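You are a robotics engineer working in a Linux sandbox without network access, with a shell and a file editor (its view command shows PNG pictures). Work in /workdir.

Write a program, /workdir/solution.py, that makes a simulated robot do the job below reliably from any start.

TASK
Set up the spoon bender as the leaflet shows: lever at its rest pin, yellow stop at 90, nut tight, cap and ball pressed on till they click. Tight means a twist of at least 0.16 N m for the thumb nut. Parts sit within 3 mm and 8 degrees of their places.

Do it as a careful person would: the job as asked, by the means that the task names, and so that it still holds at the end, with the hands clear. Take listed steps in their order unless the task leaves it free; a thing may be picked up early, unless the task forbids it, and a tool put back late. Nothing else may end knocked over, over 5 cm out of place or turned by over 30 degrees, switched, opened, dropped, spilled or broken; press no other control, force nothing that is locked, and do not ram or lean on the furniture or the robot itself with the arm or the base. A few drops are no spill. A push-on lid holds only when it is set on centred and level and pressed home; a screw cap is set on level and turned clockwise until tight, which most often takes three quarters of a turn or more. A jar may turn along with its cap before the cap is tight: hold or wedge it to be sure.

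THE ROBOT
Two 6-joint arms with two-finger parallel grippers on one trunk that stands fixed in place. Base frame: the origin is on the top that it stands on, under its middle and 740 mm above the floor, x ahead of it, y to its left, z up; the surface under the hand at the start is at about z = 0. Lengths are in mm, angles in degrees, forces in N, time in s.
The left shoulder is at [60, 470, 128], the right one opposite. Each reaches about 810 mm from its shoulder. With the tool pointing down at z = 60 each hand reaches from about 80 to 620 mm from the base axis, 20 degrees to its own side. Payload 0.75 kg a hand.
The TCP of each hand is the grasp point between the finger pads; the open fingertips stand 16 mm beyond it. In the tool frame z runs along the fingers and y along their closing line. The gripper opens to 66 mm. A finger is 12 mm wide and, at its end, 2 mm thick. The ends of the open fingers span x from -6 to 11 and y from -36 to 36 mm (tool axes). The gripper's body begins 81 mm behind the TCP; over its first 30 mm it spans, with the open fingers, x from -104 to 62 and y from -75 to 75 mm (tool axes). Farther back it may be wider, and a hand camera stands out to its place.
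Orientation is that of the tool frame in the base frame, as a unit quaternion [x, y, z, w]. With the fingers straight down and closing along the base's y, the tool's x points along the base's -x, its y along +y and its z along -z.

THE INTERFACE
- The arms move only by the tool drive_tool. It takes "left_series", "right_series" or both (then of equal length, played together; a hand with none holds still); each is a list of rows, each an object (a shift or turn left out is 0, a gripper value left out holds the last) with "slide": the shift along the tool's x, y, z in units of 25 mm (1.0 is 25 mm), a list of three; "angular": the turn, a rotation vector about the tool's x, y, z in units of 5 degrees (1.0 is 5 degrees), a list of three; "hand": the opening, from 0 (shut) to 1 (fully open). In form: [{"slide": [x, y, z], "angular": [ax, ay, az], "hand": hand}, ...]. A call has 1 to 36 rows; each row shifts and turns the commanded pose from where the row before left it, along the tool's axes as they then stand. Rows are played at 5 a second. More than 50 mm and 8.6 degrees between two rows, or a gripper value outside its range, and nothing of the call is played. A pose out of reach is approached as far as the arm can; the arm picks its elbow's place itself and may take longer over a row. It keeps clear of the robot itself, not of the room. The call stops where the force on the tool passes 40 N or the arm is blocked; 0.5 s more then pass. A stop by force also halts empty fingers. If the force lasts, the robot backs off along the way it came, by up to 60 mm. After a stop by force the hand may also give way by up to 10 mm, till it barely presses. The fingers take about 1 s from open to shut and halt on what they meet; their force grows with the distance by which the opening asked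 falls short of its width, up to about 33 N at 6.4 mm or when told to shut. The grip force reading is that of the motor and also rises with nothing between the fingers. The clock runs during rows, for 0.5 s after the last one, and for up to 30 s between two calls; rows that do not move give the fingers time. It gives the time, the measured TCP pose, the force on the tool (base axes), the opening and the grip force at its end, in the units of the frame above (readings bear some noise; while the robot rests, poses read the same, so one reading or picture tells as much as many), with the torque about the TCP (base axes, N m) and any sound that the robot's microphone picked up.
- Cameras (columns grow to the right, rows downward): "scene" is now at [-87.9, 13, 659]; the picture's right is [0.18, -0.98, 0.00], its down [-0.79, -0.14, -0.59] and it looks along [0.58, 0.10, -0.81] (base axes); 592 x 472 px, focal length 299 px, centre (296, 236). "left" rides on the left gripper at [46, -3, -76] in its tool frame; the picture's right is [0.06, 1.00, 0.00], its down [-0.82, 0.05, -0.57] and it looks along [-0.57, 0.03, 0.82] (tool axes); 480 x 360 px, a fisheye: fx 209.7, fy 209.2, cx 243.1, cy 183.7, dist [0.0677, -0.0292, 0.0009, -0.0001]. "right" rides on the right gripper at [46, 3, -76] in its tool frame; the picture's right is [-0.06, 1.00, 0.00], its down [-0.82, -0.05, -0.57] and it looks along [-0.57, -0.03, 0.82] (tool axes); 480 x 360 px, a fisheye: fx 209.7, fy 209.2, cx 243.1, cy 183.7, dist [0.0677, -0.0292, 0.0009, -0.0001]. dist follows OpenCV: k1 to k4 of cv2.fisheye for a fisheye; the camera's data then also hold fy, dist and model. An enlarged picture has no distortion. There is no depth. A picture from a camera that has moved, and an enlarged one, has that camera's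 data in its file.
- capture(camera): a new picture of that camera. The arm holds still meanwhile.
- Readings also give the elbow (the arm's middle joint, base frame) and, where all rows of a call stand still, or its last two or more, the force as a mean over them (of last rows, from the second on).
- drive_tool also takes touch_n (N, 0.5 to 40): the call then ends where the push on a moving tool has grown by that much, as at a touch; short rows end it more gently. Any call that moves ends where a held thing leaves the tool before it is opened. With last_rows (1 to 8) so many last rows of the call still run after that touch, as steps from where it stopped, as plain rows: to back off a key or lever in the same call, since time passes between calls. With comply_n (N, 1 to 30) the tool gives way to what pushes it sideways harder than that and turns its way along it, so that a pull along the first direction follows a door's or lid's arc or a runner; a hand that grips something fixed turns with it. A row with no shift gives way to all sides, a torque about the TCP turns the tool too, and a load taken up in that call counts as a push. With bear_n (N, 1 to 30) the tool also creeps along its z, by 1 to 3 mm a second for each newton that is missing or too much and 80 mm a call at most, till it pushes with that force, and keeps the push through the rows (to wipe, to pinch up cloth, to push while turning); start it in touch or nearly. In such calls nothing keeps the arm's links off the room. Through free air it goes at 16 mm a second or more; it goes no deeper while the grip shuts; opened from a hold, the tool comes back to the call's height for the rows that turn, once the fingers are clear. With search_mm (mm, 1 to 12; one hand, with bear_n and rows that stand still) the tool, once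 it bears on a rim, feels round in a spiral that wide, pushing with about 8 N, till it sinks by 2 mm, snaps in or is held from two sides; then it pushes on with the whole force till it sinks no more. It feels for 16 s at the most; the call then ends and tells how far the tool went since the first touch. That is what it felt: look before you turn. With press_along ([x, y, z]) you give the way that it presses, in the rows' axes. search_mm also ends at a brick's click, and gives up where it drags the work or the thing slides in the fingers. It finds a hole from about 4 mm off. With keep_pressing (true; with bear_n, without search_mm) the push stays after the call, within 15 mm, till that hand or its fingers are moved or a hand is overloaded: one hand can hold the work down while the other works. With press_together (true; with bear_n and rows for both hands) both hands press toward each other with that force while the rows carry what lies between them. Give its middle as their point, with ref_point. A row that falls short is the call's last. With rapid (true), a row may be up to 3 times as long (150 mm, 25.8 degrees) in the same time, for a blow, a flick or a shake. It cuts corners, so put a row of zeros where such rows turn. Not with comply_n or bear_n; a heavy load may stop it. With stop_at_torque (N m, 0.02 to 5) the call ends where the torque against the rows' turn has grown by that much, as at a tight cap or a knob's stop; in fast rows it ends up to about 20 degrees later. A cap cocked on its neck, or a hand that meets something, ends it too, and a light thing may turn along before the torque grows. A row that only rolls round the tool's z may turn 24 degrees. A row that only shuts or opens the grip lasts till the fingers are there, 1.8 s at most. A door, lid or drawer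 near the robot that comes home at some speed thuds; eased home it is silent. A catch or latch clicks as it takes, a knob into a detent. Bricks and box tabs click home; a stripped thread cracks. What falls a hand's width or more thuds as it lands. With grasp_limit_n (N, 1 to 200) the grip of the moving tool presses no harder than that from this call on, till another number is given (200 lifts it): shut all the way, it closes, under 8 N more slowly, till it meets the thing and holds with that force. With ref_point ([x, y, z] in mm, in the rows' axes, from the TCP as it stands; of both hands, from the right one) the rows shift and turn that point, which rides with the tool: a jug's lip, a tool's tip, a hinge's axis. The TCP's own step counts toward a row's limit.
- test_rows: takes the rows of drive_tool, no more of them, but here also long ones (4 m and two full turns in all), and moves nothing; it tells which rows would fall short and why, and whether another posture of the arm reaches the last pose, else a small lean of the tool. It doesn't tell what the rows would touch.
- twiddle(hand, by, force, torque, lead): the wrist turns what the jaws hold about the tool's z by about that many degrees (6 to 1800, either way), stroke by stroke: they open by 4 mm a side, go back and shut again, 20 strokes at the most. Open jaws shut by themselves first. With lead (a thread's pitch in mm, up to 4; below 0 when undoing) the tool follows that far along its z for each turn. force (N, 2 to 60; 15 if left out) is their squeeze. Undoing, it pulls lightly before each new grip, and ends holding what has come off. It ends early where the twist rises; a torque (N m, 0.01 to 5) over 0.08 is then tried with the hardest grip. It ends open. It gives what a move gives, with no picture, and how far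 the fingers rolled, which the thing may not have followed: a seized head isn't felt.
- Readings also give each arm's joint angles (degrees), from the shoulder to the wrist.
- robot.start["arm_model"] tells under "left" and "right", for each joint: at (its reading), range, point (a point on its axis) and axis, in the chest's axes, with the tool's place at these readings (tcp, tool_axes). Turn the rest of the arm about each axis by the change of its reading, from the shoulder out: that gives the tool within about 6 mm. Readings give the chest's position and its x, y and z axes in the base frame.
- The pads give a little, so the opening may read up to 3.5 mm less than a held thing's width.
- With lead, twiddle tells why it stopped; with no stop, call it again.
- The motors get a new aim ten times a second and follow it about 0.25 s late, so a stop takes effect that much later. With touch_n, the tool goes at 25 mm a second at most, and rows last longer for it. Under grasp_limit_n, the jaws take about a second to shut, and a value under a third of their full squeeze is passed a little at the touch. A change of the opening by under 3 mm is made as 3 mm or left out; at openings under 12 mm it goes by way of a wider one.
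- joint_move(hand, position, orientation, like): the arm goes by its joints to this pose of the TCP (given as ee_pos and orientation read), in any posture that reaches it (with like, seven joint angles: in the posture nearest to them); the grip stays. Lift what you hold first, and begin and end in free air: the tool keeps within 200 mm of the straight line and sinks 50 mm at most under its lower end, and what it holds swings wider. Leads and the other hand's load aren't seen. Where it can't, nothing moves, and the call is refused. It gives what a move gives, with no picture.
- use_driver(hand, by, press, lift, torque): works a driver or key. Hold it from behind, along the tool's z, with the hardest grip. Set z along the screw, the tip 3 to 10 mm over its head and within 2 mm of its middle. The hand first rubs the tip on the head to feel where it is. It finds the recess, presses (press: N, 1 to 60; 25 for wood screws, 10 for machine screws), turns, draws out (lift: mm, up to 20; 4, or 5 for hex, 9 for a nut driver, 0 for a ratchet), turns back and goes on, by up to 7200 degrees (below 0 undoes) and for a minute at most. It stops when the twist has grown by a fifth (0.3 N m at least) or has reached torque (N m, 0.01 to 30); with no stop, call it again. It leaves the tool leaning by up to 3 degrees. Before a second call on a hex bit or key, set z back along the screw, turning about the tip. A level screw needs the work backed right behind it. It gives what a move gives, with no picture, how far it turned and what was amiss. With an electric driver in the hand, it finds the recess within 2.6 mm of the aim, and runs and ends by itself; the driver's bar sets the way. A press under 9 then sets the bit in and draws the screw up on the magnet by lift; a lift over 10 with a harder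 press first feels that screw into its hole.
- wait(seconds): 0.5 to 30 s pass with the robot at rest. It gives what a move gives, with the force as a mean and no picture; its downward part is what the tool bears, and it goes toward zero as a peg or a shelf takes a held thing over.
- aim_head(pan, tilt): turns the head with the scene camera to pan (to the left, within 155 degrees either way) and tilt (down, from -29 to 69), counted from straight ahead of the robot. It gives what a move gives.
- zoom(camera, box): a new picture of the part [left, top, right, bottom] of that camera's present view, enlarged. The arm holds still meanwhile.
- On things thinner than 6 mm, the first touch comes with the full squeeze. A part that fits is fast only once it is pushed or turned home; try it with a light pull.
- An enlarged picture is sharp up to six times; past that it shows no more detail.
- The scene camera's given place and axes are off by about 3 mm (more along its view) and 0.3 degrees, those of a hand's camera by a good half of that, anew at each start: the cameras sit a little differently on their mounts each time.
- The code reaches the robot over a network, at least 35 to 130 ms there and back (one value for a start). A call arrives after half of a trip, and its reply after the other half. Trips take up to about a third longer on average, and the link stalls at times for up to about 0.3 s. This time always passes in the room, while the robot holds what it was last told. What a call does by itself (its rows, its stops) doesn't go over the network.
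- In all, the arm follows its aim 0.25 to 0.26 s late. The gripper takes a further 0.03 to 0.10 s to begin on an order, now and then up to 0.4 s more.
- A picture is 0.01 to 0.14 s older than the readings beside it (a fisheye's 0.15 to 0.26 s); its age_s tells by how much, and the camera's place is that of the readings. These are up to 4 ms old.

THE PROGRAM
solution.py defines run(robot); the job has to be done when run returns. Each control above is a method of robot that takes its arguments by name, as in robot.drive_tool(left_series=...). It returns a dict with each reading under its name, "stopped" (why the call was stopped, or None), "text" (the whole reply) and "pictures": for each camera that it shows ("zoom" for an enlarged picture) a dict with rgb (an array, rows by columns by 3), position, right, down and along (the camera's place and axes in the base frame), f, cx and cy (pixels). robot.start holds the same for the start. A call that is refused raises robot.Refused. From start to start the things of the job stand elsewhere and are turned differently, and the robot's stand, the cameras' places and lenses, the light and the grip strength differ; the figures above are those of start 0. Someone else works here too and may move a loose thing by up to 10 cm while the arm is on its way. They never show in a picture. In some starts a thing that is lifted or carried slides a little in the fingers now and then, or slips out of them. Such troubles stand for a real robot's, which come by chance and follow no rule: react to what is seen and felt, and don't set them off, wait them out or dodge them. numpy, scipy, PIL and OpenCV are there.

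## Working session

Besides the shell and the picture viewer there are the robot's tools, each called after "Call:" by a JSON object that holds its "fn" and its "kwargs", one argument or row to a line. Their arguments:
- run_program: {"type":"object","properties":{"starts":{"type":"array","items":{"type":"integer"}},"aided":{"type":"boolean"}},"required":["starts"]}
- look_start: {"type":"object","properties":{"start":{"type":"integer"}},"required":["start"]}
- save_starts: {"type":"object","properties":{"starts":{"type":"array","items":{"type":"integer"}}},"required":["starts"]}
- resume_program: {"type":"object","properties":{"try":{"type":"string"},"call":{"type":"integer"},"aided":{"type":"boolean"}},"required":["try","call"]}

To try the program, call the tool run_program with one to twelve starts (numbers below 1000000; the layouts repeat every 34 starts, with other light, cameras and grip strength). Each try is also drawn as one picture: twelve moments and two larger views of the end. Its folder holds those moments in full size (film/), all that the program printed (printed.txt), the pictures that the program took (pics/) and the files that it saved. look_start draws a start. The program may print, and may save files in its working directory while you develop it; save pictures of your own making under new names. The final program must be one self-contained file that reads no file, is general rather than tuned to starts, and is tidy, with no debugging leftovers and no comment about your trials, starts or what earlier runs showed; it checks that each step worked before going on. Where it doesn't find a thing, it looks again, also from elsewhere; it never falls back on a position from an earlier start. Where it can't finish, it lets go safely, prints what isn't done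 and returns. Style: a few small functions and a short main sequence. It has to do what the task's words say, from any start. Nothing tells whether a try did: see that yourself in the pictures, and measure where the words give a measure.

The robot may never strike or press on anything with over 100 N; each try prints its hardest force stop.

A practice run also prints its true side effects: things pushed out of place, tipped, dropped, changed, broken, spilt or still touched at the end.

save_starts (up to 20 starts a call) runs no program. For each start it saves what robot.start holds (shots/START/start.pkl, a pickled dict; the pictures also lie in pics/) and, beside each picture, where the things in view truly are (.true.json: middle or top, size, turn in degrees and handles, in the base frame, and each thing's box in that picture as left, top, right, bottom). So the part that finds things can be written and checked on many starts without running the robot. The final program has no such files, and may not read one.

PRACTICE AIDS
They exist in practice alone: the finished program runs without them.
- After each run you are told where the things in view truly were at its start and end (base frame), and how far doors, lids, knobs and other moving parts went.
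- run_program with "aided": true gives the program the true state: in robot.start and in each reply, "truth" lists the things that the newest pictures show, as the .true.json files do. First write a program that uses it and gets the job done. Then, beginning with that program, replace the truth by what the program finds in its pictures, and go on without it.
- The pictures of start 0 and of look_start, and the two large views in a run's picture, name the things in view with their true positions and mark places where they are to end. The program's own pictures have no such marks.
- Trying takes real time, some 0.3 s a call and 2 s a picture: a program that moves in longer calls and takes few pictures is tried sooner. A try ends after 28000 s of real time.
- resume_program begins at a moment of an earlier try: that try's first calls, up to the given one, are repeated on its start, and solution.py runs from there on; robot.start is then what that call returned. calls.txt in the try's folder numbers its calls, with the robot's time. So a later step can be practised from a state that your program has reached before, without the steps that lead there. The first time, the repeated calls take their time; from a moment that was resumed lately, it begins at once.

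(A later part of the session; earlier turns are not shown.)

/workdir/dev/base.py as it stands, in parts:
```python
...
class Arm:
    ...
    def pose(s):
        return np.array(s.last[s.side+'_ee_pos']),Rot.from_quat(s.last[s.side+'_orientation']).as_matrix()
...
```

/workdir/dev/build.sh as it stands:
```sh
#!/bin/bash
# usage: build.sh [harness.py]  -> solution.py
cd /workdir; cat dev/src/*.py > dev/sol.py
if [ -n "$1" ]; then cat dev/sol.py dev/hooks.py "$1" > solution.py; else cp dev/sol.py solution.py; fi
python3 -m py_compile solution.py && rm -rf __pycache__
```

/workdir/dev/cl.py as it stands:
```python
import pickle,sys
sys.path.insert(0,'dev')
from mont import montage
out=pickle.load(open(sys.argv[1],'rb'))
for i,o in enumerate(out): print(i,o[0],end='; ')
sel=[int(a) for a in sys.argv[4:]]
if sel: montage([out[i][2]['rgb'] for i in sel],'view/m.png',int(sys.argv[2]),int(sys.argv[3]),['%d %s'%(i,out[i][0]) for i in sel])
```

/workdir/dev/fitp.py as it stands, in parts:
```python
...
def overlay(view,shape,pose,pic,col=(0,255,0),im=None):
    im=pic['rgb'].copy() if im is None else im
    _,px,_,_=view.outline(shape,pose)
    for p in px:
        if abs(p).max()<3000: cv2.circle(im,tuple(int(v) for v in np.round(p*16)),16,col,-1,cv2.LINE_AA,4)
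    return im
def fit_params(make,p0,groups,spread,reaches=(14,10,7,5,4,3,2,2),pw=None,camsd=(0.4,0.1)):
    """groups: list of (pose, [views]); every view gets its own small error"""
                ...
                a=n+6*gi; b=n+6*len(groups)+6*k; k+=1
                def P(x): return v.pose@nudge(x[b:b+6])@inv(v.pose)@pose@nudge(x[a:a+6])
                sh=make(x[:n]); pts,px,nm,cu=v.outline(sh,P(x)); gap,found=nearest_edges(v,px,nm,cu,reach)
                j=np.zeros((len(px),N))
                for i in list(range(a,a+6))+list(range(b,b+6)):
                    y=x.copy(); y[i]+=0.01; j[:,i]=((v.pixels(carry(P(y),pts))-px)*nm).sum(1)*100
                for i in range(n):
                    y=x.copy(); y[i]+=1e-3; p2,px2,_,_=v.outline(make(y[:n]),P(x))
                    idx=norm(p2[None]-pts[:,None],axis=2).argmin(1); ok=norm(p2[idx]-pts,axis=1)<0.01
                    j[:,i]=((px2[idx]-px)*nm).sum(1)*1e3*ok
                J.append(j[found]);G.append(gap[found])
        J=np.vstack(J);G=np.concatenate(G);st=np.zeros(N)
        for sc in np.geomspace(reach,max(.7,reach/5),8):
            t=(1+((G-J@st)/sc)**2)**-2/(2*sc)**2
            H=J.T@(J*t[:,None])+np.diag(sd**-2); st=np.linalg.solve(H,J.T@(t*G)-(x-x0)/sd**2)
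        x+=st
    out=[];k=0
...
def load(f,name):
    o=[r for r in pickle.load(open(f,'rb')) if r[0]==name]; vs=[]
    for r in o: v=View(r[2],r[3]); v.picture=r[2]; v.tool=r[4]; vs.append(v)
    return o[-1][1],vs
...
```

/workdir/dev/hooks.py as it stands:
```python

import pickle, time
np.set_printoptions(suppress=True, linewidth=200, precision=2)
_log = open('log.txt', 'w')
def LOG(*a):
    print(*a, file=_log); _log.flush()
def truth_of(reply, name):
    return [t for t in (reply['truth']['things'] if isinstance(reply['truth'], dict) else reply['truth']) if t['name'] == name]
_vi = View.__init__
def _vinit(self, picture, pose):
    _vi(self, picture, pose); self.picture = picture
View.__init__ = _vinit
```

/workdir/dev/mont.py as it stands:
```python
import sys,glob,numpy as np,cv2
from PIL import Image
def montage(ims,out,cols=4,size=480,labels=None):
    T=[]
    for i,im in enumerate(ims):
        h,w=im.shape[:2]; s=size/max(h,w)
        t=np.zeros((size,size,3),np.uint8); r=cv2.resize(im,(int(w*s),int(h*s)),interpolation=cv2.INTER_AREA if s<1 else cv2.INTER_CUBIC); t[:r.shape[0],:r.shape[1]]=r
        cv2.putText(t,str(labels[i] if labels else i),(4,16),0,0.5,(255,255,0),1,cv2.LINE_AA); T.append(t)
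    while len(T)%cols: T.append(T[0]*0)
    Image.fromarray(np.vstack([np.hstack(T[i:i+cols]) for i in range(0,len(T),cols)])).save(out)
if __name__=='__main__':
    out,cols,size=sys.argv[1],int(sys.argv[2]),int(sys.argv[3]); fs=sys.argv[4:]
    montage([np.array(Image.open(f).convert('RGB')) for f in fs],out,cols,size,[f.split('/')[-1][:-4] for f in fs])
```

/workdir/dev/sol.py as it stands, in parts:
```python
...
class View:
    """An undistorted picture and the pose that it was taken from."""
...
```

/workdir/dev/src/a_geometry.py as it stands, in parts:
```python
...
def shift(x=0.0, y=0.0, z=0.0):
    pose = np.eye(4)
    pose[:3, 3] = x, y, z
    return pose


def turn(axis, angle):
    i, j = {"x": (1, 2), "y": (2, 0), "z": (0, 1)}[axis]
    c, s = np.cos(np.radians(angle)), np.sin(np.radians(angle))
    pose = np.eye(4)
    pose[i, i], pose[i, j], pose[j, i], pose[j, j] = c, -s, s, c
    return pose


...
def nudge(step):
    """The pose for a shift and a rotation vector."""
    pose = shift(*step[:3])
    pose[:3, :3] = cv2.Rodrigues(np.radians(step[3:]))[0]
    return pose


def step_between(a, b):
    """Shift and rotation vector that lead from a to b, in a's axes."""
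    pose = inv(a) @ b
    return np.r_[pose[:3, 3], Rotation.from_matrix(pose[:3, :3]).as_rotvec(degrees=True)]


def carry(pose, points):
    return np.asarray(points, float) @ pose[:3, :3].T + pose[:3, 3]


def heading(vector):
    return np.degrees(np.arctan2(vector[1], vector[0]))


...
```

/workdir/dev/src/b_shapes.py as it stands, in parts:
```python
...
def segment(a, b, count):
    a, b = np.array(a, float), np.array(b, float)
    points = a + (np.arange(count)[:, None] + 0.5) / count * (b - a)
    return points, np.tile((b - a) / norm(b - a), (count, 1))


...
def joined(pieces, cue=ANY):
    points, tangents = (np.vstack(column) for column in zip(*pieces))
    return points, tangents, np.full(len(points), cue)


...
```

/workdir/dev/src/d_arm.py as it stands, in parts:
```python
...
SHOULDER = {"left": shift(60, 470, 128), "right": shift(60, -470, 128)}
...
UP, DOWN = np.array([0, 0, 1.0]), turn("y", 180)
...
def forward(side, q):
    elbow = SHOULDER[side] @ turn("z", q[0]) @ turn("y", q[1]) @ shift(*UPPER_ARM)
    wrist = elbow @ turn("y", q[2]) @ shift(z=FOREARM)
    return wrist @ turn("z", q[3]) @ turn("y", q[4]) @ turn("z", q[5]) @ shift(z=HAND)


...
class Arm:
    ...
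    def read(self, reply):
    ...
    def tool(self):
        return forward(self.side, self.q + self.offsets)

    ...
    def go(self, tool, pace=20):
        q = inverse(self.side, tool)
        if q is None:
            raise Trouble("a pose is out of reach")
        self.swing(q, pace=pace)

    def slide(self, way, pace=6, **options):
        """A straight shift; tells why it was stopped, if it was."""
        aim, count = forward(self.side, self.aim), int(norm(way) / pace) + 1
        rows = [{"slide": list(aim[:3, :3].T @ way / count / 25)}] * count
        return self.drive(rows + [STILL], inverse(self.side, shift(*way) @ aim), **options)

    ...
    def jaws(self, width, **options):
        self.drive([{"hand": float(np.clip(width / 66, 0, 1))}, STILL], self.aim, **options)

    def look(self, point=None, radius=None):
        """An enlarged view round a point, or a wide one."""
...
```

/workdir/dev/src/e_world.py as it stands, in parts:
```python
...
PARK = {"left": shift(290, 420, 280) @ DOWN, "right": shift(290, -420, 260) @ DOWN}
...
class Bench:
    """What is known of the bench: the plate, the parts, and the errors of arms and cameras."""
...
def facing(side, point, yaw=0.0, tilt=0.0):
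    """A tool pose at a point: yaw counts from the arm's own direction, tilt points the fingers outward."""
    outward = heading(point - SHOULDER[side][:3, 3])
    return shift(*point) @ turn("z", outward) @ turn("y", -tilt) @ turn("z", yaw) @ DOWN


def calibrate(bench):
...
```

```bash
cd /workdir && cat > dev/p6.py <<'EOF'
def run(robot):
    b=Bench(robot); L,R=b.arms.values(); R.go(PARK['right'])
    T=facing('left',np.array([320,130,200]),30,0); L.go(T); L.slide(-20*UP)
    def st(tag):
        A=forward('left',L.aim); LOG(tag,L.q-L.aim,L.reading[:3,3]-A[:3,3],step_between(A,L.reading)[3:])
    for i in range(14): L.slide(-1*UP); st('1mm')
    robot.wait(seconds=2); L.slide(0*UP); st('wait')
    for i in range(10): L.slide(-4*UP); st('4mm')
    robot.wait(seconds=2); L.slide(0*UP); st('wait')
    for i in range(8): L.slide(-4*UP,pace=0.5); st('4slow')
EOF
dev/build.sh dev/p6.py
```

```text
(no output)
```

Call:
{"fn": "run_program", "kwargs": {
  "starts": [1],
  "aided": true
}}

```text
start 1: the program ran to its end; ended at 60 s after 39 calls; force stops 0; side effects: none; picture: runs/011_start1/film.png
truly, at the start (base frame, mm): spacer ring middle [182.0, 179.0, 4.0], turned 57.0 degrees; bending lever middle [344.0, 2.0, 22.0], turned 5.0 degrees; forming die middle [389.0, 391.0, 12.0], turned -175.0 degrees; roller middle [239.0, 410.0, 12.0], turned 82.0 degrees; tall stop middle [577.0, -72.0, 33.0], turned -97.0 degrees; angle stop middle [338.0, -98.0, 21.0], turned 88.0 degrees; thumb nut middle [245.0, 494.0, 12.0], turned 178.0 degrees; push cap middle [145.0, -58.0, 8.0], turned 172.0 degrees; ball handle middle [179.0, 81.0, 15.0], turned 116.0 degrees; leaflet middle [624.0, -490.0, 133.0], turned -90.0 degrees; long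 tube middle [380.0, -290.0, 10.0], turned 0.0 degrees; clamp bar middle [370.0, -690.0, 6.0], turned -90.0 degrees; long tube middle [400.0, -230.0, 10.0], turned 0.0 degrees; locating stop middle [442.0, -757.0, 29.0], turned -90.0 degrees; locating stop middle [498.0, -757.0, 29.0], turned -90.0 degrees; short tube middle [360.0, -170.0, 10.0], turned 0.0 degrees
truly, at the end (base frame, mm): spacer ring middle [182.0, 179.0, 4.0], turned 57.0 degrees; bending lever middle [344.0, 2.0, 22.0], turned 5.0 degrees; forming die middle [389.0, 391.0, 12.0], turned -175.0 degrees; roller middle [239.0, 410.0, 12.0], turned 82.0 degrees; tall stop middle [577.0, -72.0, 33.0], turned -97.0 degrees; angle stop middle [338.0, -98.0, 21.0], turned 88.0 degrees; thumb nut middle [245.0, 494.0, 12.0], turned 178.0 degrees; push cap middle [145.0, -58.0, 8.0], turned 172.0 degrees; ball handle middle [179.0, 81.0, 15.0], turned 116.0 degrees; leaflet middle [609.0, 208.0, 133.0], turned -88.0 degrees; long tube middle [380.0, -290.0, 10.0], turned 0.0 degrees; short tube middle [360.0, -170.0, 10.0], turned 0.0 degrees; short stop rack middle [552.0, -69.0, 10.0], turned -97.0 degrees; long tube middle [400.0, -230.0, 10.0], turned 0.0 degrees; short tube middle [480.0, -170.0, 10.0], turned 0.0 degrees; leaflet middle [624.0, -490.0, 133.0], turned -90.0 degrees
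```

```bash
cd /workdir && d=$(ls -d runs/* | tail -1); cut -c1-420 $d/log.txt
```

```text
1mm [ 0.48  0.68  0.19 -0.4  -0.09  0.57] [ 1.86  1.14 -6.07] [-0.07  0.85 -0.  ]
1mm [ 0.48  0.68  0.12 -0.43  0.01  0.57] [ 1.76  1.14 -5.67] [-0.05  0.97 -0.  ]
1mm [ 0.49  0.68  0.02 -0.43  0.07  0.57] [ 1.86  1.04 -5.17] [ 0.04  0.83 -0.  ]
1mm [ 0.51  0.67  0.19 -0.42 -0.11  0.58] [ 1.96  1.24 -5.97] [ 0.04  0.83 -0.  ]
1mm [ 0.47  0.87  0.02 -0.41  0.08  0.57] [ 1.86  0.94 -6.57] [-0.16  0.99 -0.  ]
1mm [ 0.47  0.89 -0.01 -0.41  0.03  0.57] [ 2.06  0.74 -6.67] [-0.07  0.85 -0.  ]
1mm [ 0.46  0.87  0.03 -0.44 -0.08  0.57] [ 2.06  0.44 -6.67] [-0.05  0.97 -0.  ]
1mm [ 0.45  0.84  0.04 -0.43 -0.08  0.5 ] [ 1.96  0.54 -6.47] [ 0.04  0.83 -0.  ]
1mm [ 0.45  0.84 -0.02 -0.43 -0.08  0.5 ] [ 2.06  0.34 -6.17] [ 0.04  0.83 -0.  ]
1mm [ 0.43  0.85 -0.13 -0.41  0.05  0.49] [ 2.06  0.24 -5.67] [ 0.04  0.83 -0.  ]
1mm [ 0.42  0.82 -0.2  -0.42  0.14  0.49] [ 1.96  0.24 -5.07] [ 0.04  0.83 -0.  ]
1mm [ 0.4   0.83 -0.22 -0.43  0.11  0.48] [ 1.86  0.04 -5.07] [ 0.04  0.83 -0.  ]
1mm [ 0.42  0.86 -0.2  -0.42  0.05  0.49] [ 2.16  0.04 -5.37] [ 0.04  0.83 -0.  ]
1mm [ 0.43  0.91 -0.22 -0.48  0.06  0.5 ] [ 2.06 -0.06 -5.67] [ 0.04  0.83 -0.  ]
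wait [ 0.4   0.94 -0.13 -0.48  0.06  0.49] [ 1.66  0.04 -6.37] [-0.05  0.97 -0.  ]
4mm [ 0.39  0.88 -0.16 -0.49 -0.01  0.49] [ 1.76 -0.26 -5.77] [ 0.04  0.83 -0.  ]
4mm [ 0.4   0.93 -0.25 -0.49  0.08  0.49] [ 1.86 -0.26 -5.67] [ 0.04  0.83 -0.  ]
4mm [ 0.39  0.95 -0.25 -0.49  0.02  0.49] [ 1.86 -0.46 -5.77] [ 0.04  0.83 -0.  ]
4mm [ 0.38  1.01 -0.23 -0.5   0.03  0.49] [ 1.66 -0.36 -6.37] [ 0.04  0.83 -0.  ]
4mm [ 0.38  0.87 -0.06 -0.49 -0.04  0.49] [ 1.36  0.14 -6.17] [ 0.04  0.83 -0.  ]
4mm [ 0.38  0.86 -0.18 -0.5   0.05  0.49] [ 1.46 -0.06 -5.47] [ 0.04  0.83 -0.  ]
4mm [ 0.4   0.79  0.12 -0.51 -0.08  0.51] [ 0.96  0.84 -6.47] [ 0.06  0.94 -0.  ]
4mm [ 0.35  0.74  0.19 -0.51 -0.21  0.49] [ 0.66  0.54 -6.47] [ 0.04  0.83 -0.  ]
4mm [ 0.35  0.73  0.12 -0.48 -0.09  0.49] [ 0.66  0.74 -6.07] [ 0.04  0.83 -0.  ]
4mm [ 0.34  0.68  0.14 -0.48 -0.04  0.49] [ 0.46  0.94 -5.77] [ 0.04  0.83 -0.  ]
wait [ 0.35  0.71  0.23 -0.51 -0.1   0.49] [ 0.26  1.14 -6.47] [ 0.06  0.94 -0.  ]
4slow [ 0.34  0.83 -0.22 -0.51  0.25  0.49] [ 0.76  0.44 -5.07] [ 0.06  0.94 -0.  ]
4slow [ 0.32  0.87 -0.37 -0.49  0.23  0.48] [ 1.16 -0.26 -4.57] [ 0.04  0.83 -0.  ]
4slow [ 0.29  0.78 -0.26 -0.5   0.34  0.48] [ 0.36  0.34 -4.47] [-0.05  0.97 -0.  ]
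4slow [ 0.28  0.81 -0.27 -0.5   0.32  0.48] [ 0.36  0.24 -4.67] [-0.05  0.97 -0.  ]
4slow [ 0.28  0.68 -0.32 -0.49  0.41  0.41] [ 0.36  0.34 -3.47] [ 0.04  0.83 -0.  ]
4slow [ 0.28  0.66 -0.42 -0.49  0.49  0.41] [ 0.46  0.14 -2.87] [ 0.04  0.83 -0.  ]
4slow [ 0.28  0.69 -0.49 -0.52  0.48  0.42] [ 0.66 -0.16 -2.67] [ 0.15  0.81 -0.  ]
4slow [ 0.25  0.78 -0.72 -0.47  0.79  0.4 ] [ 0.66 -0.26 -2.27] [-0.05  0.97 -0.  ]
```

View /workdir/view/m.png

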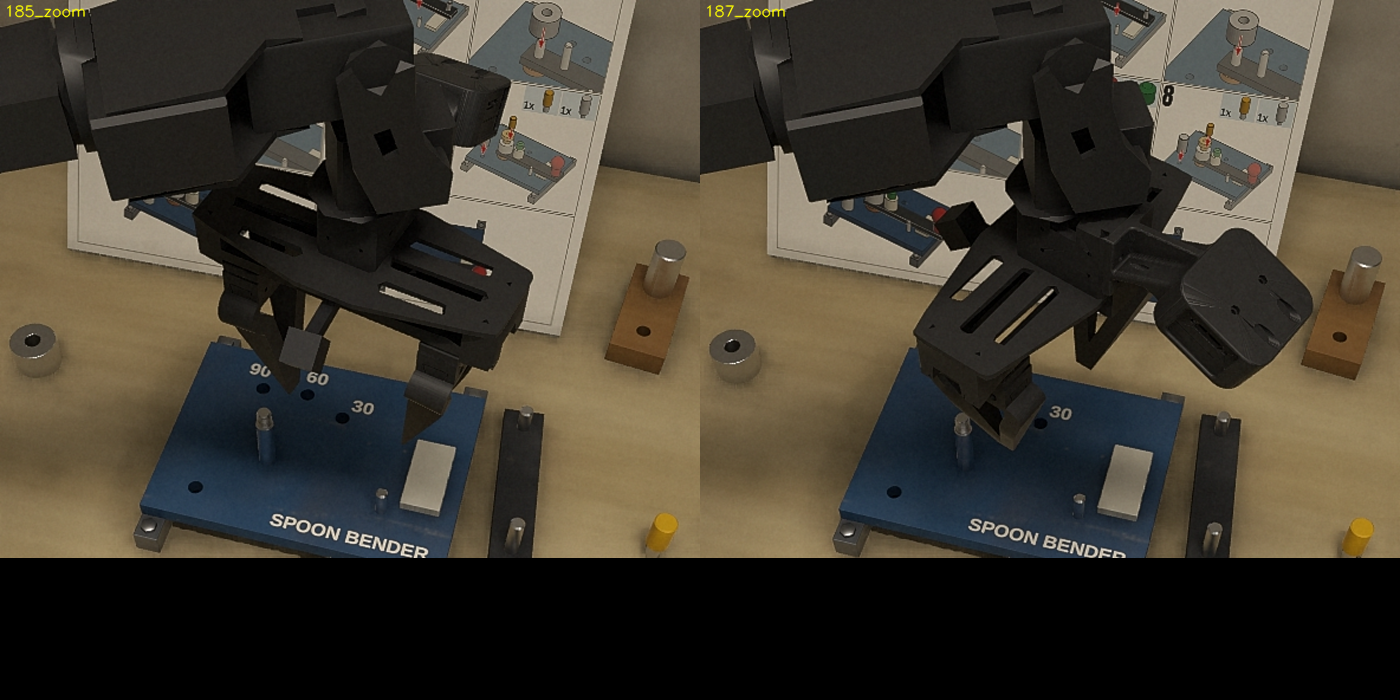

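```bash
cd /workdir && cat > dev/p6.py <<'EOF'
def run(robot):
    b=Bench(robot); calibrate(b); LOG(b.errors[:12],b.errors[12:24]); L,R=b.arms.values(); rng=np.random.default_rng(1); out=[]
    for k in range(12):
        p=carry(b.plate,[rng.uniform(-50,150),rng.uniform(-40,60),rng.uniform(75,100)])
        T=facing('left',p,rng.uniform(-90,90),rng.choice([0,0,15]))
        L.go(shift(z=65)@T,30); Z=turn('z',heading(p-SHOULDER['left'][:3,3]))[:3,:3]; aside=Z[:,1]; s=''
        for i,(off,h) in enumerate(((7,42),(4.5,30),(2,19),(0.7,10),(0,5),(0,0),(0,-5))):
            G=shift(*(off*aside+h*UP))@T
            if i<2: L.go(G)
            else: L.slide(G[:3,3]-L.tool[:3,3],pace=20)
            s+=' '+str(np.round(Z.T@(L.tool[:3,3]-G[:3,3]),1))
        LOG(s,np.round(Z.T@T[:3,:3]@step_between(L.tool,T)[3:],1))
    L.go(PARK['left'])
    for arm in (L,R):
        arm.go(facing(arm.side,np.array([150,200 if arm is L else -180,70]),0,0))
        for w in (66,40,16):
            arm.jaws(w); v=arm.look(carry(arm.tool,[0,0,5]),w*.5+16); out.append(('finger',arm.width,v.picture,v.pose,v.tool,arm.mount,arm.side,arm.nominal_mount))
        arm.go(PARK[arm.side])
    pickle.dump(out,open('log.pkl','wb'))
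EOF
dev/build.sh dev/p6.py
```

```text
(no output)
```

Call:
{"fn": "run_program", "kwargs": {
  "starts": [3,10],
  "aided": true
}}

```text
start 3: the program ran to its end; ended at 209 s after 138 calls; force stops 0; side effects: none; picture: runs/012_start3/film.png
truly, at the start (base frame, mm): spacer ring middle [445.0, 306.0, 4.0], turned -50.0 degrees; bending lever middle [364.0, 2.0, 22.0], turned -1.0 degrees; forming die middle [216.0, 433.0, 12.0], turned 117.0 degrees; roller middle [447.0, 116.0, 12.0], turned -93.0 degrees; tall stop middle [559.0, -155.0, 29.0], turned 151.0 degrees; angle stop middle [454.0, -49.0, 21.0], turned 27.0 degrees; thumb nut middle [246.0, 333.0, 12.0], turned -44.0 degrees; push cap middle [364.0, -74.0, 8.0], turned 104.0 degrees; ball handle middle [251.0, -85.0, 15.0], turned 136.0 degrees; leaflet middle [624.0, -490.0, 133.0], turned -90.0 degrees; long tube middle [380.0, -290.0, 10.0], turned 0.0 degrees; clamp bar middle [370.0, -690.0, 6.0], turned -90.0 degrees; long tube middle [400.0, -230.0, 10.0], turned 0.0 degrees; locating stop middle [442.0, -757.0, 29.0], turned -90.0 degrees; locating stop middle [498.0, -757.0, 29.0], turned -90.0 degrees; short tube middle [360.0, -170.0, 10.0], turned 0.0 degrees
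truly, at the end (base frame, mm): spacer ring middle [445.0, 306.0, 4.0], turned -50.0 degrees; bending lever middle [364.0, 2.0, 22.0], turned -1.0 degrees; forming die middle [216.0, 433.0, 12.0], turned 117.0 degrees; roller middle [447.0, 116.0, 12.0], turned -93.0 degrees; tall stop middle [559.0, -155.0, 29.0], turned 151.0 degrees; angle stop middle [454.0, -49.0, 21.0], turned 27.0 degrees; thumb nut middle [246.0, 333.0, 12.0], turned -44.0 degrees; push cap middle [364.0, -74.0, 8.0], turned 104.0 degrees; ball handle middle [251.0, -85.0, 15.0], turned 136.0 degrees; long tube middle [380.0, -290.0, 10.0], turned 0.0 degrees; long tube middle [400.0, -230.0, 10.0], turned 0.0 degrees; short tube middle [360.0, -170.0, 10.0], turned 0.0 degrees; clamp bar middle [370.0, -690.0, 6.0], turned -90.0 degrees; leaflet middle [624.0, -490.0, 133.0], turned -90.0 degrees; short tube middle [480.0, -170.0, 10.0], turned 0.0 degrees; locating stop middle [442.0, -757.0, 29.0], turned -90.0 degrees

start 10: the program crashed; ended at 96 s after 65 calls; force stops 0; side effects: none; picture: runs/012_start10/film.png
truly, at the start (base frame, mm): spacer ring middle [169.0, 178.0, 4.0], turned -3.0 degrees; bending lever middle [362.0, -25.0, 22.0], turned 8.0 degrees; forming die middle [279.0, 489.0, 12.0], turned 52.0 degrees; roller middle [398.0, 344.0, 12.0], turned 20.0 degrees; tall stop middle [532.0, -75.0, 29.0], turned 111.0 degrees; angle stop middle [486.0, -48.0, 21.0], turned 109.0 degrees; thumb nut middle [320.0, 426.0, 12.0], turned 67.0 degrees; push cap middle [110.0, 27.0, 8.0], turned -8.0 degrees; ball handle middle [223.0, -124.0, 15.0], turned 160.0 degrees; leaflet middle [624.0, -490.0, 133.0], turned -90.0 degrees; long tube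 middle [380.0, -290.0, 10.0], turned 0.0 degrees; clamp bar middle [370.0, -690.0, 6.0], turned -90.0 degrees; long tube middle [400.0, -230.0, 10.0], turned 0.0 degrees; locating stop middle [442.0, -757.0, 29.0], turned -90.0 degrees; locating stop middle [498.0, -757.0, 29.0], turned -90.0 degrees; short tube middle [360.0, -170.0, 10.0], turned 0.0 degrees
truly, at the end (base frame, mm): spacer ring middle [169.0, 178.0, 4.0], turned -3.0 degrees; bending lever middle [362.0, -25.0, 22.0], turned 8.0 degrees; forming die middle [279.0, 489.0, 12.0], turned 52.0 degrees; roller middle [398.0, 344.0, 12.0], turned 20.0 degrees; tall stop middle [532.0, -75.0, 29.0], turned 111.0 degrees; angle stop middle [486.0, -48.0, 21.0], turned 109.0 degrees; thumb nut middle [320.0, 426.0, 12.0], turned 67.0 degrees; push cap middle [110.0, 27.0, 8.0], turned -8.0 degrees; ball handle middle [223.0, -124.0, 15.0], turned 160.0 degrees; leaflet middle [613.0, 195.0, 133.0], turned -89.0 degrees; long tube middle [380.0, -290.0, 10.0], turned 0.0 degrees; short stop rack middle [460.0, -90.0, 10.0], turned -90.0 degrees; long tube middle [400.0, -230.0, 10.0], turned 0.0 degrees; short tube middle [360.0, -170.0, 10.0], turned 0.0 degrees; clamp bar middle [370.0, -690.0, 6.0], turned -90.0 degrees; leaflet middle [624.0, -490.0, 133.0], turned -90.0 degrees
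Traceback (most recent call last):
  File "solution.py", line 574, in run
    L.go(shift(z=65)@T,30); Z=turn('z',heading(p-SHOULDER['left'][:3,3]))[:3,:3]; aside=Z[:,1]; s=''
    ~~~~^^^^^^^^^^^^^^^^^^
  File "solution.py", line 407, in go
    raise Trouble("a pose is out of reach")
<run_path>.Trouble: a pose is out of reach
```

```bash
cd /workdir && for d in $(ls -d runs/012*); do cut -c1-420 $d/log.txt | sed 's/  */ /g'; done; python3 dev/cl.py runs/012_start3/log.pkl 3 480 0 1 2
```

```text
[ 0.14 -0.17 -0.26 -1.99 -2.4 -0.38 0.34 -1.36 2.69 0.02 -0.02 -0.02] [ 0.44 0.92 -0.91 -1.11 -1.5 -4.31 -0.46 2.51 2.22 0.04 0.06 0.03]
 [2.6 0.5 5.1] [1. 1.1 0.5] [-0.1 -0.5 -0.1] [0.3 1. 0.2] [ 1. -0.6 -0.4] [-0.3 -0.5 -0.2] [-0.1 -1. -0.3] [-0.2 -0. 0.1]
 [ 3.5 -0. 2. ] [0.7 2.5 3.9] [-0.2 2.1 4. ] [-0. -0.4 2.9] [-0.5 0. 0.9] [-0.3 -0.3 -0.5] [-0.4 -0.5 0.8] [ 0. 1.4 -0.2]
 [-0.9 -0.1 0.4] [-0.5 2.4 3.6] [-0.7 3. 3.5] [ 0.2 -1.1 -0.2] [ 0.4 -0.3 0. ] [-0.4 0. 0.2] [-0.6 -0.2 0. ] [-0.1 1.2 -0.3]
 [ 0.8 -4.9 1.6] [ 0.2 -0.1 4.8] [-1.8 3.3 3.3] [0.6 1.8 0.7] [-0.2 -0.2 -0.4] [ 0.1 -0.2 0.2] [ 0.4 -0.3 0.3] [-0.3 1.3 -0.4]
 [ 2.5 -1.5 4.6] [1. 1.1 2.4] [-0.3 3.5 -1.1] [ 0.6 -0.1 0.6] [-0.7 -0.1 0.1] [-0.1 -0.7 0.4] [ 1.2 -0.6 -0.1] [ 0. 0.1 -0.1]
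[-1.04 0.24 -0.43 0.86 -1. -2. -1.23 1.41 2.57 -0.04 -0.01 0.02] [ 0.62 0.66 -0.82 -0.63 -0.52 -1.09 -1.13 0.05 -0.02 0.2 -0.11 -0.05]
 [ 3.6 -0.1 4.8] [ 0.8 1.5 -0.3] [0.1 0.6 0.1] [ 0.3 -0.8 -0.9] [-0. -0.3 0.3] [-0.6 -0.2 -0.3] [-0.6 -0.5 0.4] [-0.1 0. 0.2]
 [ 3. -0.2 3.9] [-0.1 3.4 2.8] [-0.9 0.6 2. ] [-0.4 0.8 4.4] [-0.3 -0.3 0.9] [-0.6 -0.4 -0.1] [ 0.5 -0.6 0.7] [-0.2 1.6 0.2]
 [-0.1 -0.4 0.4] [-0.5 2.7 1.6] [-0.2 0.9 3.8] [-0.7 0.2 1.5] [0.4 0.6 0.5] [ 0. -0.7 -0.2] [-0.6 -0.6 -0.3] [-0.1 1.2 0.1]
 [ 1.5 -4.4 3.7] [ 0.1 -0.3 5.2] [0.3 2.1 1.7] [ 0.1 2.7 -0.3] [-0.4 -0.3 0.1] [ 0.5 -0.2 -0.1] [ 0.5 -0.6 -0.4] [ 0.2 1.1 -0.4]
 [ 3. -3.7 6.5] [ 0.1 -0.5 0.1] [-0.7 1.9 -0. ] [ 0.3 2.8 -0.1] [0.1 0. 0.1] [ 0.2 -0.1 0.3] [ 0. -0.2 -0.1] [-0.1 0.1 0.1]
 [ 3.9 -6.5 -10.5] [ 1. -0. 0.4] [-0.2 2.5 -0. ] [-1.4 3.9 0.5] [ 0.1 -0.3 3.9] [ 0. -0.6 -0.5] [-0.8 -0.3 -2.1] [-0.2 0.1 -0.2]
 [-1.1 -0.7 6.3] [-1.1 1.1 1. ] [ 0.6 3.5 -0.1] [-0.6 -0.9 0.6] [-0.1 -0.1 -0.2] [ 0.5 -0.3 0.1] [-0.1 -0.3 0. ] [ 0.1 -0. 0.2]
 [ 3. -0. 3.4] [ 0.9 2.1 -0. ] [-0. 4.6 0.4] [-0.2 -0.8 1.2] [-0.3 -0.2 -0.2] [-0.2 -0.3 -0. ] [ 0.3 -0.2 0.3] [0.1 0.5 0. ]
 [-0.9 0. 0.4] [-0.3 2.5 4.9] [-0. 1.2 2.1] [-0.1 0.3 -0.1] [-0.5 0.3 -0.4] [0.2 0. 0.2] [ 0.2 -0.7 0.1] [-0. 1.1 0.1]
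 [ 3. -4.4 1.7] [-0.5 -1.4 -4.3] [0.2 1. 3.3] [0.2 2.3 2.6] [-0.4 2.6 0.3] [-0.3 -0.8 1.5] [ 0.1 -0.8 -0.5] [-0. 0.3 -0.2]
 [-0.1 0.4 -0.3] [-2.2 2.8 3.2] [0.7 0.8 6.9] [-0.1 0.2 0.7] [-0. 0.7 -0.6] [ 0.3 -0.4 0.8] [-0.4 -0.5 0.3] [-0.1 1.1 0.5]
 [ 3.1 -2.9 5.7] [-0.2 0. 4.9] [-0.6 2.4 5.4] [-0.8 2.2 0.3] [ 0.8 -0.3 -0.4] [-0.7 -0.3 -0.3] [ 0.9 -0.4 0.8] [ 0. 1.4 -0.3]
0 finger; 1 finger; 2 finger; 3 finger; 4 finger; 5 finger; 
```

View /workdir/view/m.png

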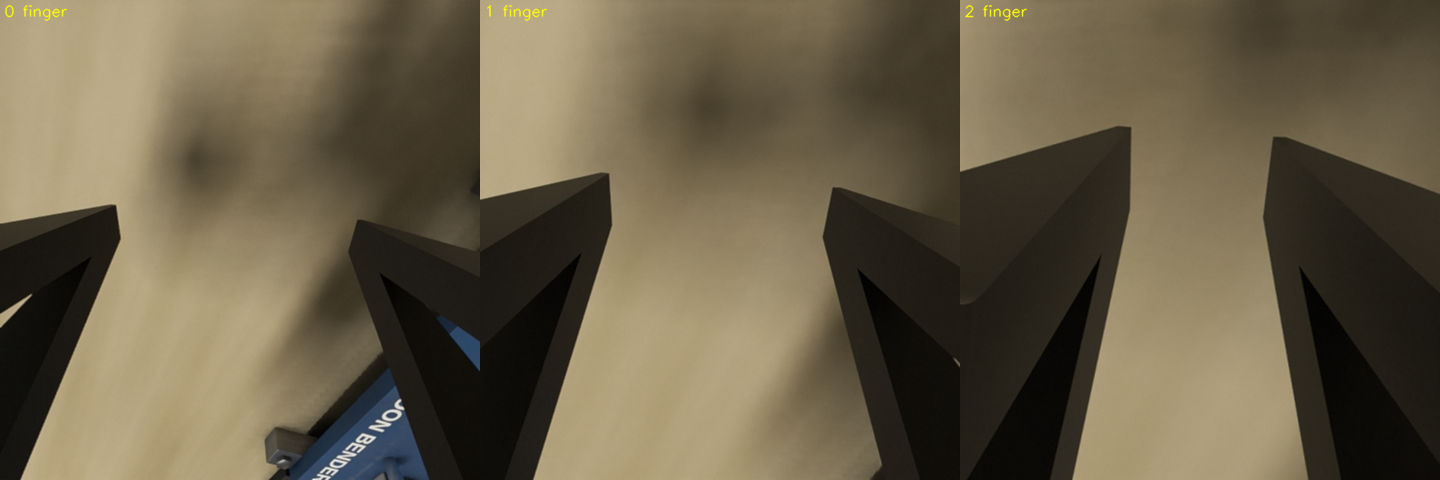

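```bash
cd /workdir && cat > dev/fitf.py <<'EOF'
from fitp import *
def tips(p,w):
    E=[]
    for s in (-1,1):
        y=s*(w/2+p[1])
        E+=[segment((-6,y,16),(p[0],y,16),10),segment((-6,y,16),(-6-p[2]*25,y+s*p[6]*25,-9),16),segment((p[0],y+s*p[3],16),(p[0]+p[4]*18,y+s*(p[3]+p[5]*18),-2),14)]
    return joined(E)
groups=[];ws={};mounts=[]
for f in F+['runs/012_start3/log.pkl']:
    o=[r for r in pickle.load(open(f,'rb')) if r[0]=='finger']; h=len(o)//2
    for part in (o[:h],o[h:]):
        vs=[]
        for r in part:
            v=View(r[2],r[5]); v.picture=r[2]; v.w=r[1]; vs.append(v)
        groups.append((np.eye(4),vs)); mounts.append(part[0][5])
def patch(v):
    o=v.outline; v.outline=lambda sh,pose: o(lambda eye: sh(v.w),pose)
for g in groups:
    for v in g[1]: patch(v)
make=lambda p:(lambda w:tips(p,w))
p,sd,dp,out,sup=fit_params(make,[6,0,.3,1.5,.35,.45,0],groups,[2,2,2,.1,.1,.1],pw=[2,1,.3,1,.3,.3,.02],camsd=(.03,.01),reaches=(30,25,20,14,10,7,5,4,3,2))
print(np.round(p,3),sd,sup)
for d,m in zip(dp,mounts): print(d,m[:3,3],(inv(nudge(d))@m)[:3,3])
montage([overlay(v,make(p),P,v.picture) for v,P in out[-6:]],'view/m.png',3,400)
EOF
python3 dev/fitf.py
```

```text
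[ 5.47 -0.08 -0.34  1.52  0.38  0.5   0.  ] [0.11 0.04 0.02 0.96 0.02 0.25 0.02] 0.6841004184100419
[ 0.5   0.2   1.05 -0.01  0.   -0.  ] [ 46.68  -2.77 -76.91] [ 46.19  -2.95 -77.96]
[ 0.16 -1.44  2.42  0.   -0.   -0.  ] [ 46.17  -0.69 -77.39] [ 46.01   0.75 -79.81]
[ 0.76  0.58  1.9  -0.   -0.    0.01] [ 46.15  -2.13 -73.9 ] [ 45.39  -2.71 -75.8 ]
[ 1.14 -0.67 -0.98 -0.    0.    0.01] [ 44.45   2.   -74.04] [ 43.31   2.67 -73.05]
[ 1.71 -0.02  0.76 -0.01 -0.    0.  ] [ 43.26  -4.12 -74.5 ] [ 41.56  -4.08 -75.27]
[ 1.27 -2.84 -0.79  0.01  0.    0.  ] [ 46.38   1.15 -76.14] [ 45.11   3.98 -75.35]
```

View /workdir/view/m.png

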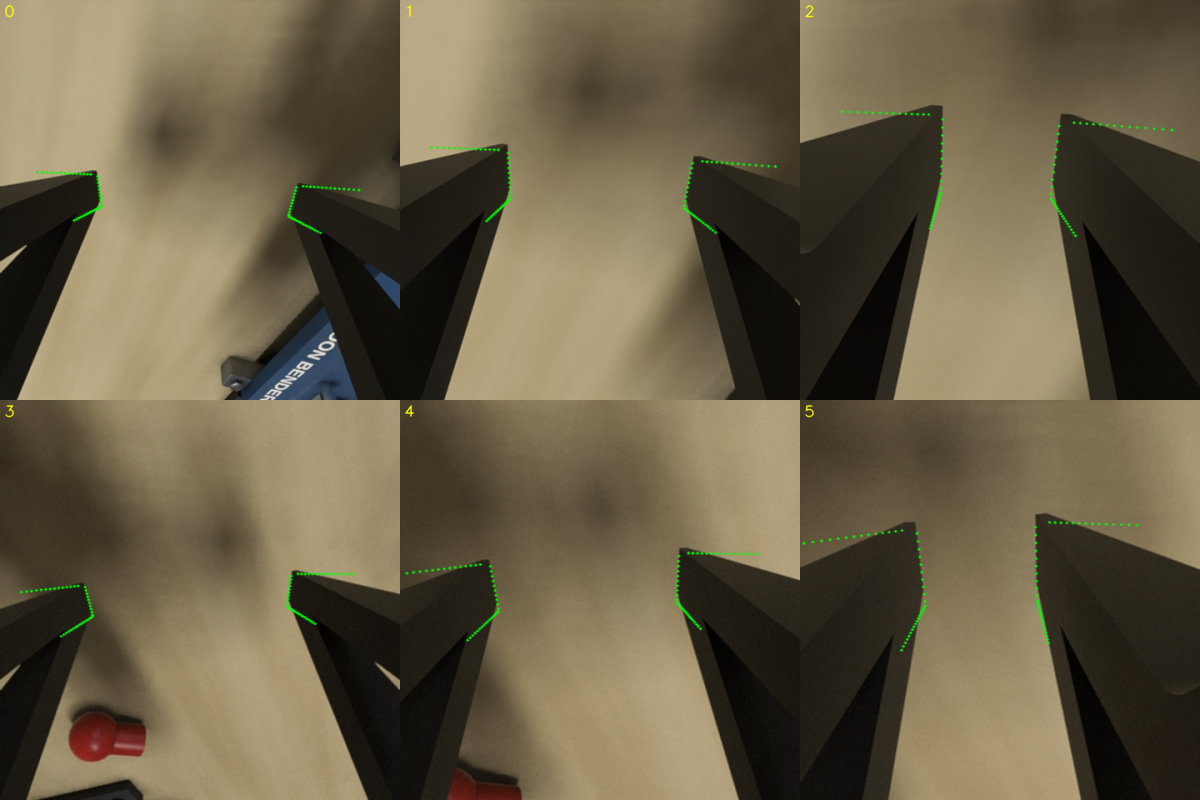

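```bash
cd /workdir && cat > /tmp/a.py <<'EOF'
import sys; sys.path.insert(0,'dev')
from fitp import *
o=pickle.load(open('runs/012_start3/log.pkl','rb'))
def ray(i,px):
    v=View(o[i][2],o[i][5]); return v.pose[:3,3],v.pose[:3,:3]@np.r_[(np.array(px)-v.centre)/v.f,1]
def on(i,px,y):
    c,d=ray(i,px); return c+d*(y-c[1])/d[1]
print(o[0][1],o[1][1])
for px in ((116,206),(120,239),(22,478),(91,257)): print(px,on(0,px,-o[0][1]/2))
for px in ((357,220),(349,251),(428,478),(380,273)): print(px,on(0,px,o[0][1]/2))
for px in ((609-480,173),(612-480,224),(533-480,478)): print(px,on(1,px,-o[1][1]/2))
for z in (0,-10,-20):
    for i,px,s in ((0,(0,224),-1),(1,(0,199),-1),(2,(0,171),-1)):
        c,d=ray(i,px); p=c+d*(z-c[2])/d[2]; print(z,p[0],s*p[1]-o[i][1]/2,end=' | ')
    print()
EOF
python3 /tmp/a.py
```

```text
65.9 40.0
(116, 206) [  7.92 -32.95  17.12]
(120, 239) [ -1.63 -32.95  16.73]
(22, 478) [-11.79 -32.95 -46.47]
(91, 257) [  4.47 -32.95  -5.41]
(357, 220) [ 7.95 32.95 16.68]
(349, 251) [-1.31 32.95 16.15]
(428, 478) [-13.71  32.95 -43.47]
(380, 273) [ 3.86 32.95 -4.92]
(129, 173) [  8.14 -20.    17.61]
(132, 224) [ -1.97 -20.    17.99]
(53, 478) [ -4.24 -20.   -38.41]
0 8.754320138808701 21.39093899737552 | 0 9.754939417705849 16.2196283655013 | 0 9.653541868754054 15.08130613055387 | 
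-10 13.386206490769094 14.649749471254097 | -10 14.2525220996752 11.910691119778622 | -10 14.1647341855161 12.54251274926903 | 
-20 18.018092842729494 7.908559945132687 | -20 18.750104781644545 7.601753874055941 | -20 18.675926502278145 10.00371936798419 | 
```

```bash
cd /workdir && python3 - <<'EOF'
s=open('dev/fitf.py').read()
s=s.replace("E+=[segment((-6,y,16),(p[0],y,16),10),segment((-6,y,16),(-6-p[2]*25,y+s*p[6]*25,-9),16),segment((p[0],y+s*p[3],16),(p[0]+p[4]*18,y+s*(p[3]+p[5]*18),-2),14)]",
"E+=[segment((p[7],y,p[8]),(p[0],y,p[8]),10),segment((p[7],y,p[8]),(p[7]-p[2]*40,y+s*p[6]*40,p[8]-40),20),segment((p[0],y+s*p[3],p[8]),(p[0]+p[4]*24,y+s*(p[3]+p[5]*24),p[8]-24),14)]")
s=s.replace("[6,0,.3,1.5,.35,.45,0]","[7,0,.15,1.5,.28,.3,0,-2.5,17]").replace("pw=[2,1,.3,1,.3,.3,.02]","pw=[3,1,.3,1,.3,.3,.05,3,3]").replace("[2,2,2,.1,.1,.1]","[1,1,1,.1,.1,.1]")
open('dev/fitf.py','w').write(s)
EOF
python3 dev/fitf.py
```

```text
[ 5.65 -0.1   0.26  1.42  0.56  0.23 -0.01 -0.94 17.02] [0.47 0.03 0.07 0.81 0.05 0.19 0.02 0.44 0.44] 0.7733598409542743
[ 0.24  0.21  0.02  0.    0.   -0.02] [ 46.68  -2.77 -76.91] [ 46.45  -2.97 -76.93]
[-0.15 -1.43  1.33 -0.   -0.    0.01] [ 46.17  -0.69 -77.39] [ 46.32   0.74 -78.72]
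[-0.14  0.58  0.8  -0.01 -0.    0.  ] [ 46.15  -2.13 -73.9 ] [ 46.28  -2.7  -74.71]
[ 0.14 -0.37 -0.08  0.    0.   -0.01] [ 44.45   2.   -74.04] [ 44.31   2.37 -73.96]
[-0.12 -0.02 -0.29  0.   -0.    0.  ] [ 43.26  -4.12 -74.5 ] [ 43.38  -4.1  -74.21]
[ 0.06 -2.85 -1.78 -0.    0.    0.01] [ 46.38   1.15 -76.14] [ 46.33   3.99 -74.35]
```

View /workdir/view/m.png

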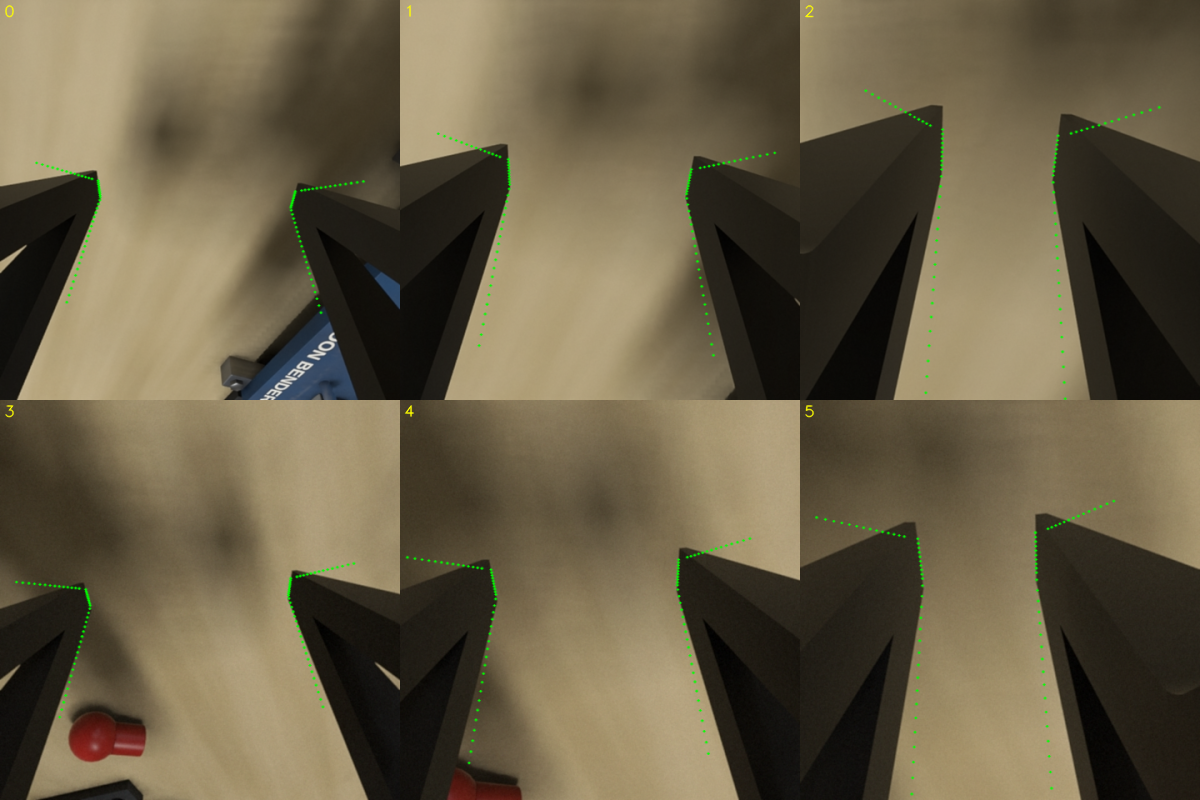

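```bash
cd /workdir && cat >> /tmp/a.py <<'EOF'
print()
def plane(i,a,b,s):
    c,d=ray(i,a); _,e=ray(i,b); n=np.cross(d,e); c=c-[0,s*o[i][1]/2,0]; return n/norm(n),n@c/norm(n)
def line(P,s):
    N=np.array([p[0] for p in P]); d=np.array([p[1] for p in P])
    for z in (17,0,-20):
        x=np.linalg.lstsq(N[:,:2],d-N[:,2]*z,rcond=None)[0]; print(z,x*[1,s],end=' ')
    print()
line([plane(0,(120,239),(22,478),-1),plane(1,(132,224),(53,478),-1),plane(2,(170,208),(112,478),-1)],-1)
line([plane(0,(349,251),(428,478),1),plane(1,(343,236),(401,462),1),plane(2,(303,217),(349,478),1)],1)
line([plane(0,(110,205),(0,224),-1),plane(1,(121,173),(0,199),-1),plane(2,(158,126),(0,171),-1)],-1)
line([plane(0,(363,220),(479,251),1),plane(1,(360,187),(479,224),1),plane(2,(325,137),(479,194),1)],1)
EOF
python3 /tmp/a.py | tail -4
```

```text
17 [-1.2  -0.22] 0 [-7.78  1.66] -20 [-15.52   3.88] 
17 [-0.53 -0.38] 0 [-7.4   1.56] -20 [-15.49   3.83] 
17 [7.81 3.01] 0 [11.32 10.42] -20 [15.46 19.14] 
17 [7.72 2.92] 0 [11.58  8.97] -20 [16.12 16.09] 
```

```bash
cd /workdir && sed -i 's/\[7,0,.15,1.5,.28,.3,0,-2.5,17\]/[7.8,-.2,.4,3,.22,.39,.11,-1,17]/; s/reaches=(30,25,20,14,10,7,5,4,3,2))/reaches=(20,14,10,7,5,4,3,2))/' dev/fitf.py && python3 dev/fitf.py && python3 -c "
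from PIL import Image
Image.open('view/m.png').resize((900,600)).save('view/m.png')"
```

```text
[ 6.5  -0.1   0.51  2.98  0.37  0.41  0.1  -0.85 17.  ] [0.43 0.03 0.05 0.95 0.03 0.23 0.02 0.42 0.44] 0.7612179487179487
[ 0.8   0.19  0.07 -0.01  0.    0.  ] [ 46.68  -2.77 -76.91] [ 45.88  -2.95 -76.98]
[-0.59 -1.44  1.37 -0.   -0.    0.01] [ 46.17  -0.69 -77.39] [ 46.76   0.74 -78.76]
[-0.02  0.58  0.8  -0.   -0.   -0.  ] [ 46.15  -2.13 -73.9 ] [ 46.17  -2.69 -74.7 ]
[-0.42 -0.4  -0.18 -0.02  0.    0.01] [ 44.45   2.   -74.04] [ 44.87   2.41 -73.86]
[ 0.25 -0.03 -0.29 -0.01  0.    0.01] [ 43.26  -4.12 -74.5 ] [ 43.02  -4.09 -74.22]
[-0.15 -2.84 -1.77  0.01 -0.   -0.  ] [ 46.38   1.15 -76.14] [ 46.52   3.98 -74.36]
```

View /workdir/view/m.png

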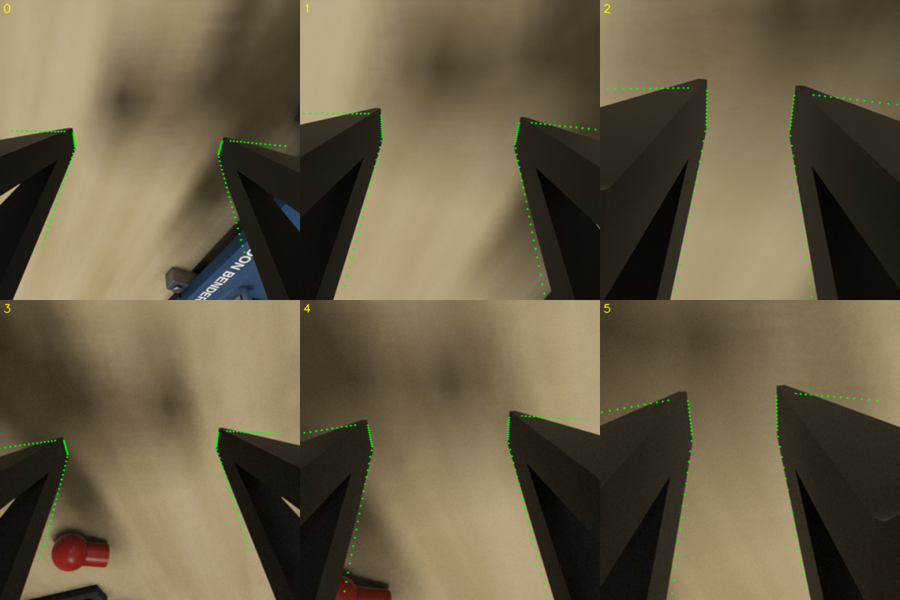

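```bash
cd /workdir && sed -i 's/axis=1)<0.01/axis=1)<0.1/' dev/fitp.py && python3 dev/fitf.py
```

```text
[ 7.66 -0.09  0.36  2.96  0.2   0.42  0.1  -1.95 16.89] [0.43 0.03 0.01 0.48 0.01 0.03 0.   0.41 0.43] 0.9670122525918945
[ 0.96  0.2   0.2  -0.   -0.    0.07] [ 46.68  -2.77 -76.91] [ 45.71  -3.02 -77.11]
[-0.88 -1.54  1.54 -0.09  0.02  0.11] [ 46.17  -0.69 -77.39] [ 47.08   0.89 -78.91]
[ 0.06  0.6   0.99  0.02 -0.01  0.02] [ 46.15  -2.13 -73.9 ] [ 46.08  -2.78 -74.9 ]
[-0.26 -0.85 -0.92 -0.03  0.    0.06] [ 44.45   2.   -74.04] [ 44.72   2.84 -73.12]
[ 0.32 -0.05 -0.09 -0.06 -0.01  0.13] [ 43.26  -4.12 -74.5 ] [ 42.92  -4.09 -74.42]
[-0.31 -2.84 -1.73  0.01  0.   -0.07] [ 46.38   1.15 -76.14] [ 46.69   4.04 -74.41]
```

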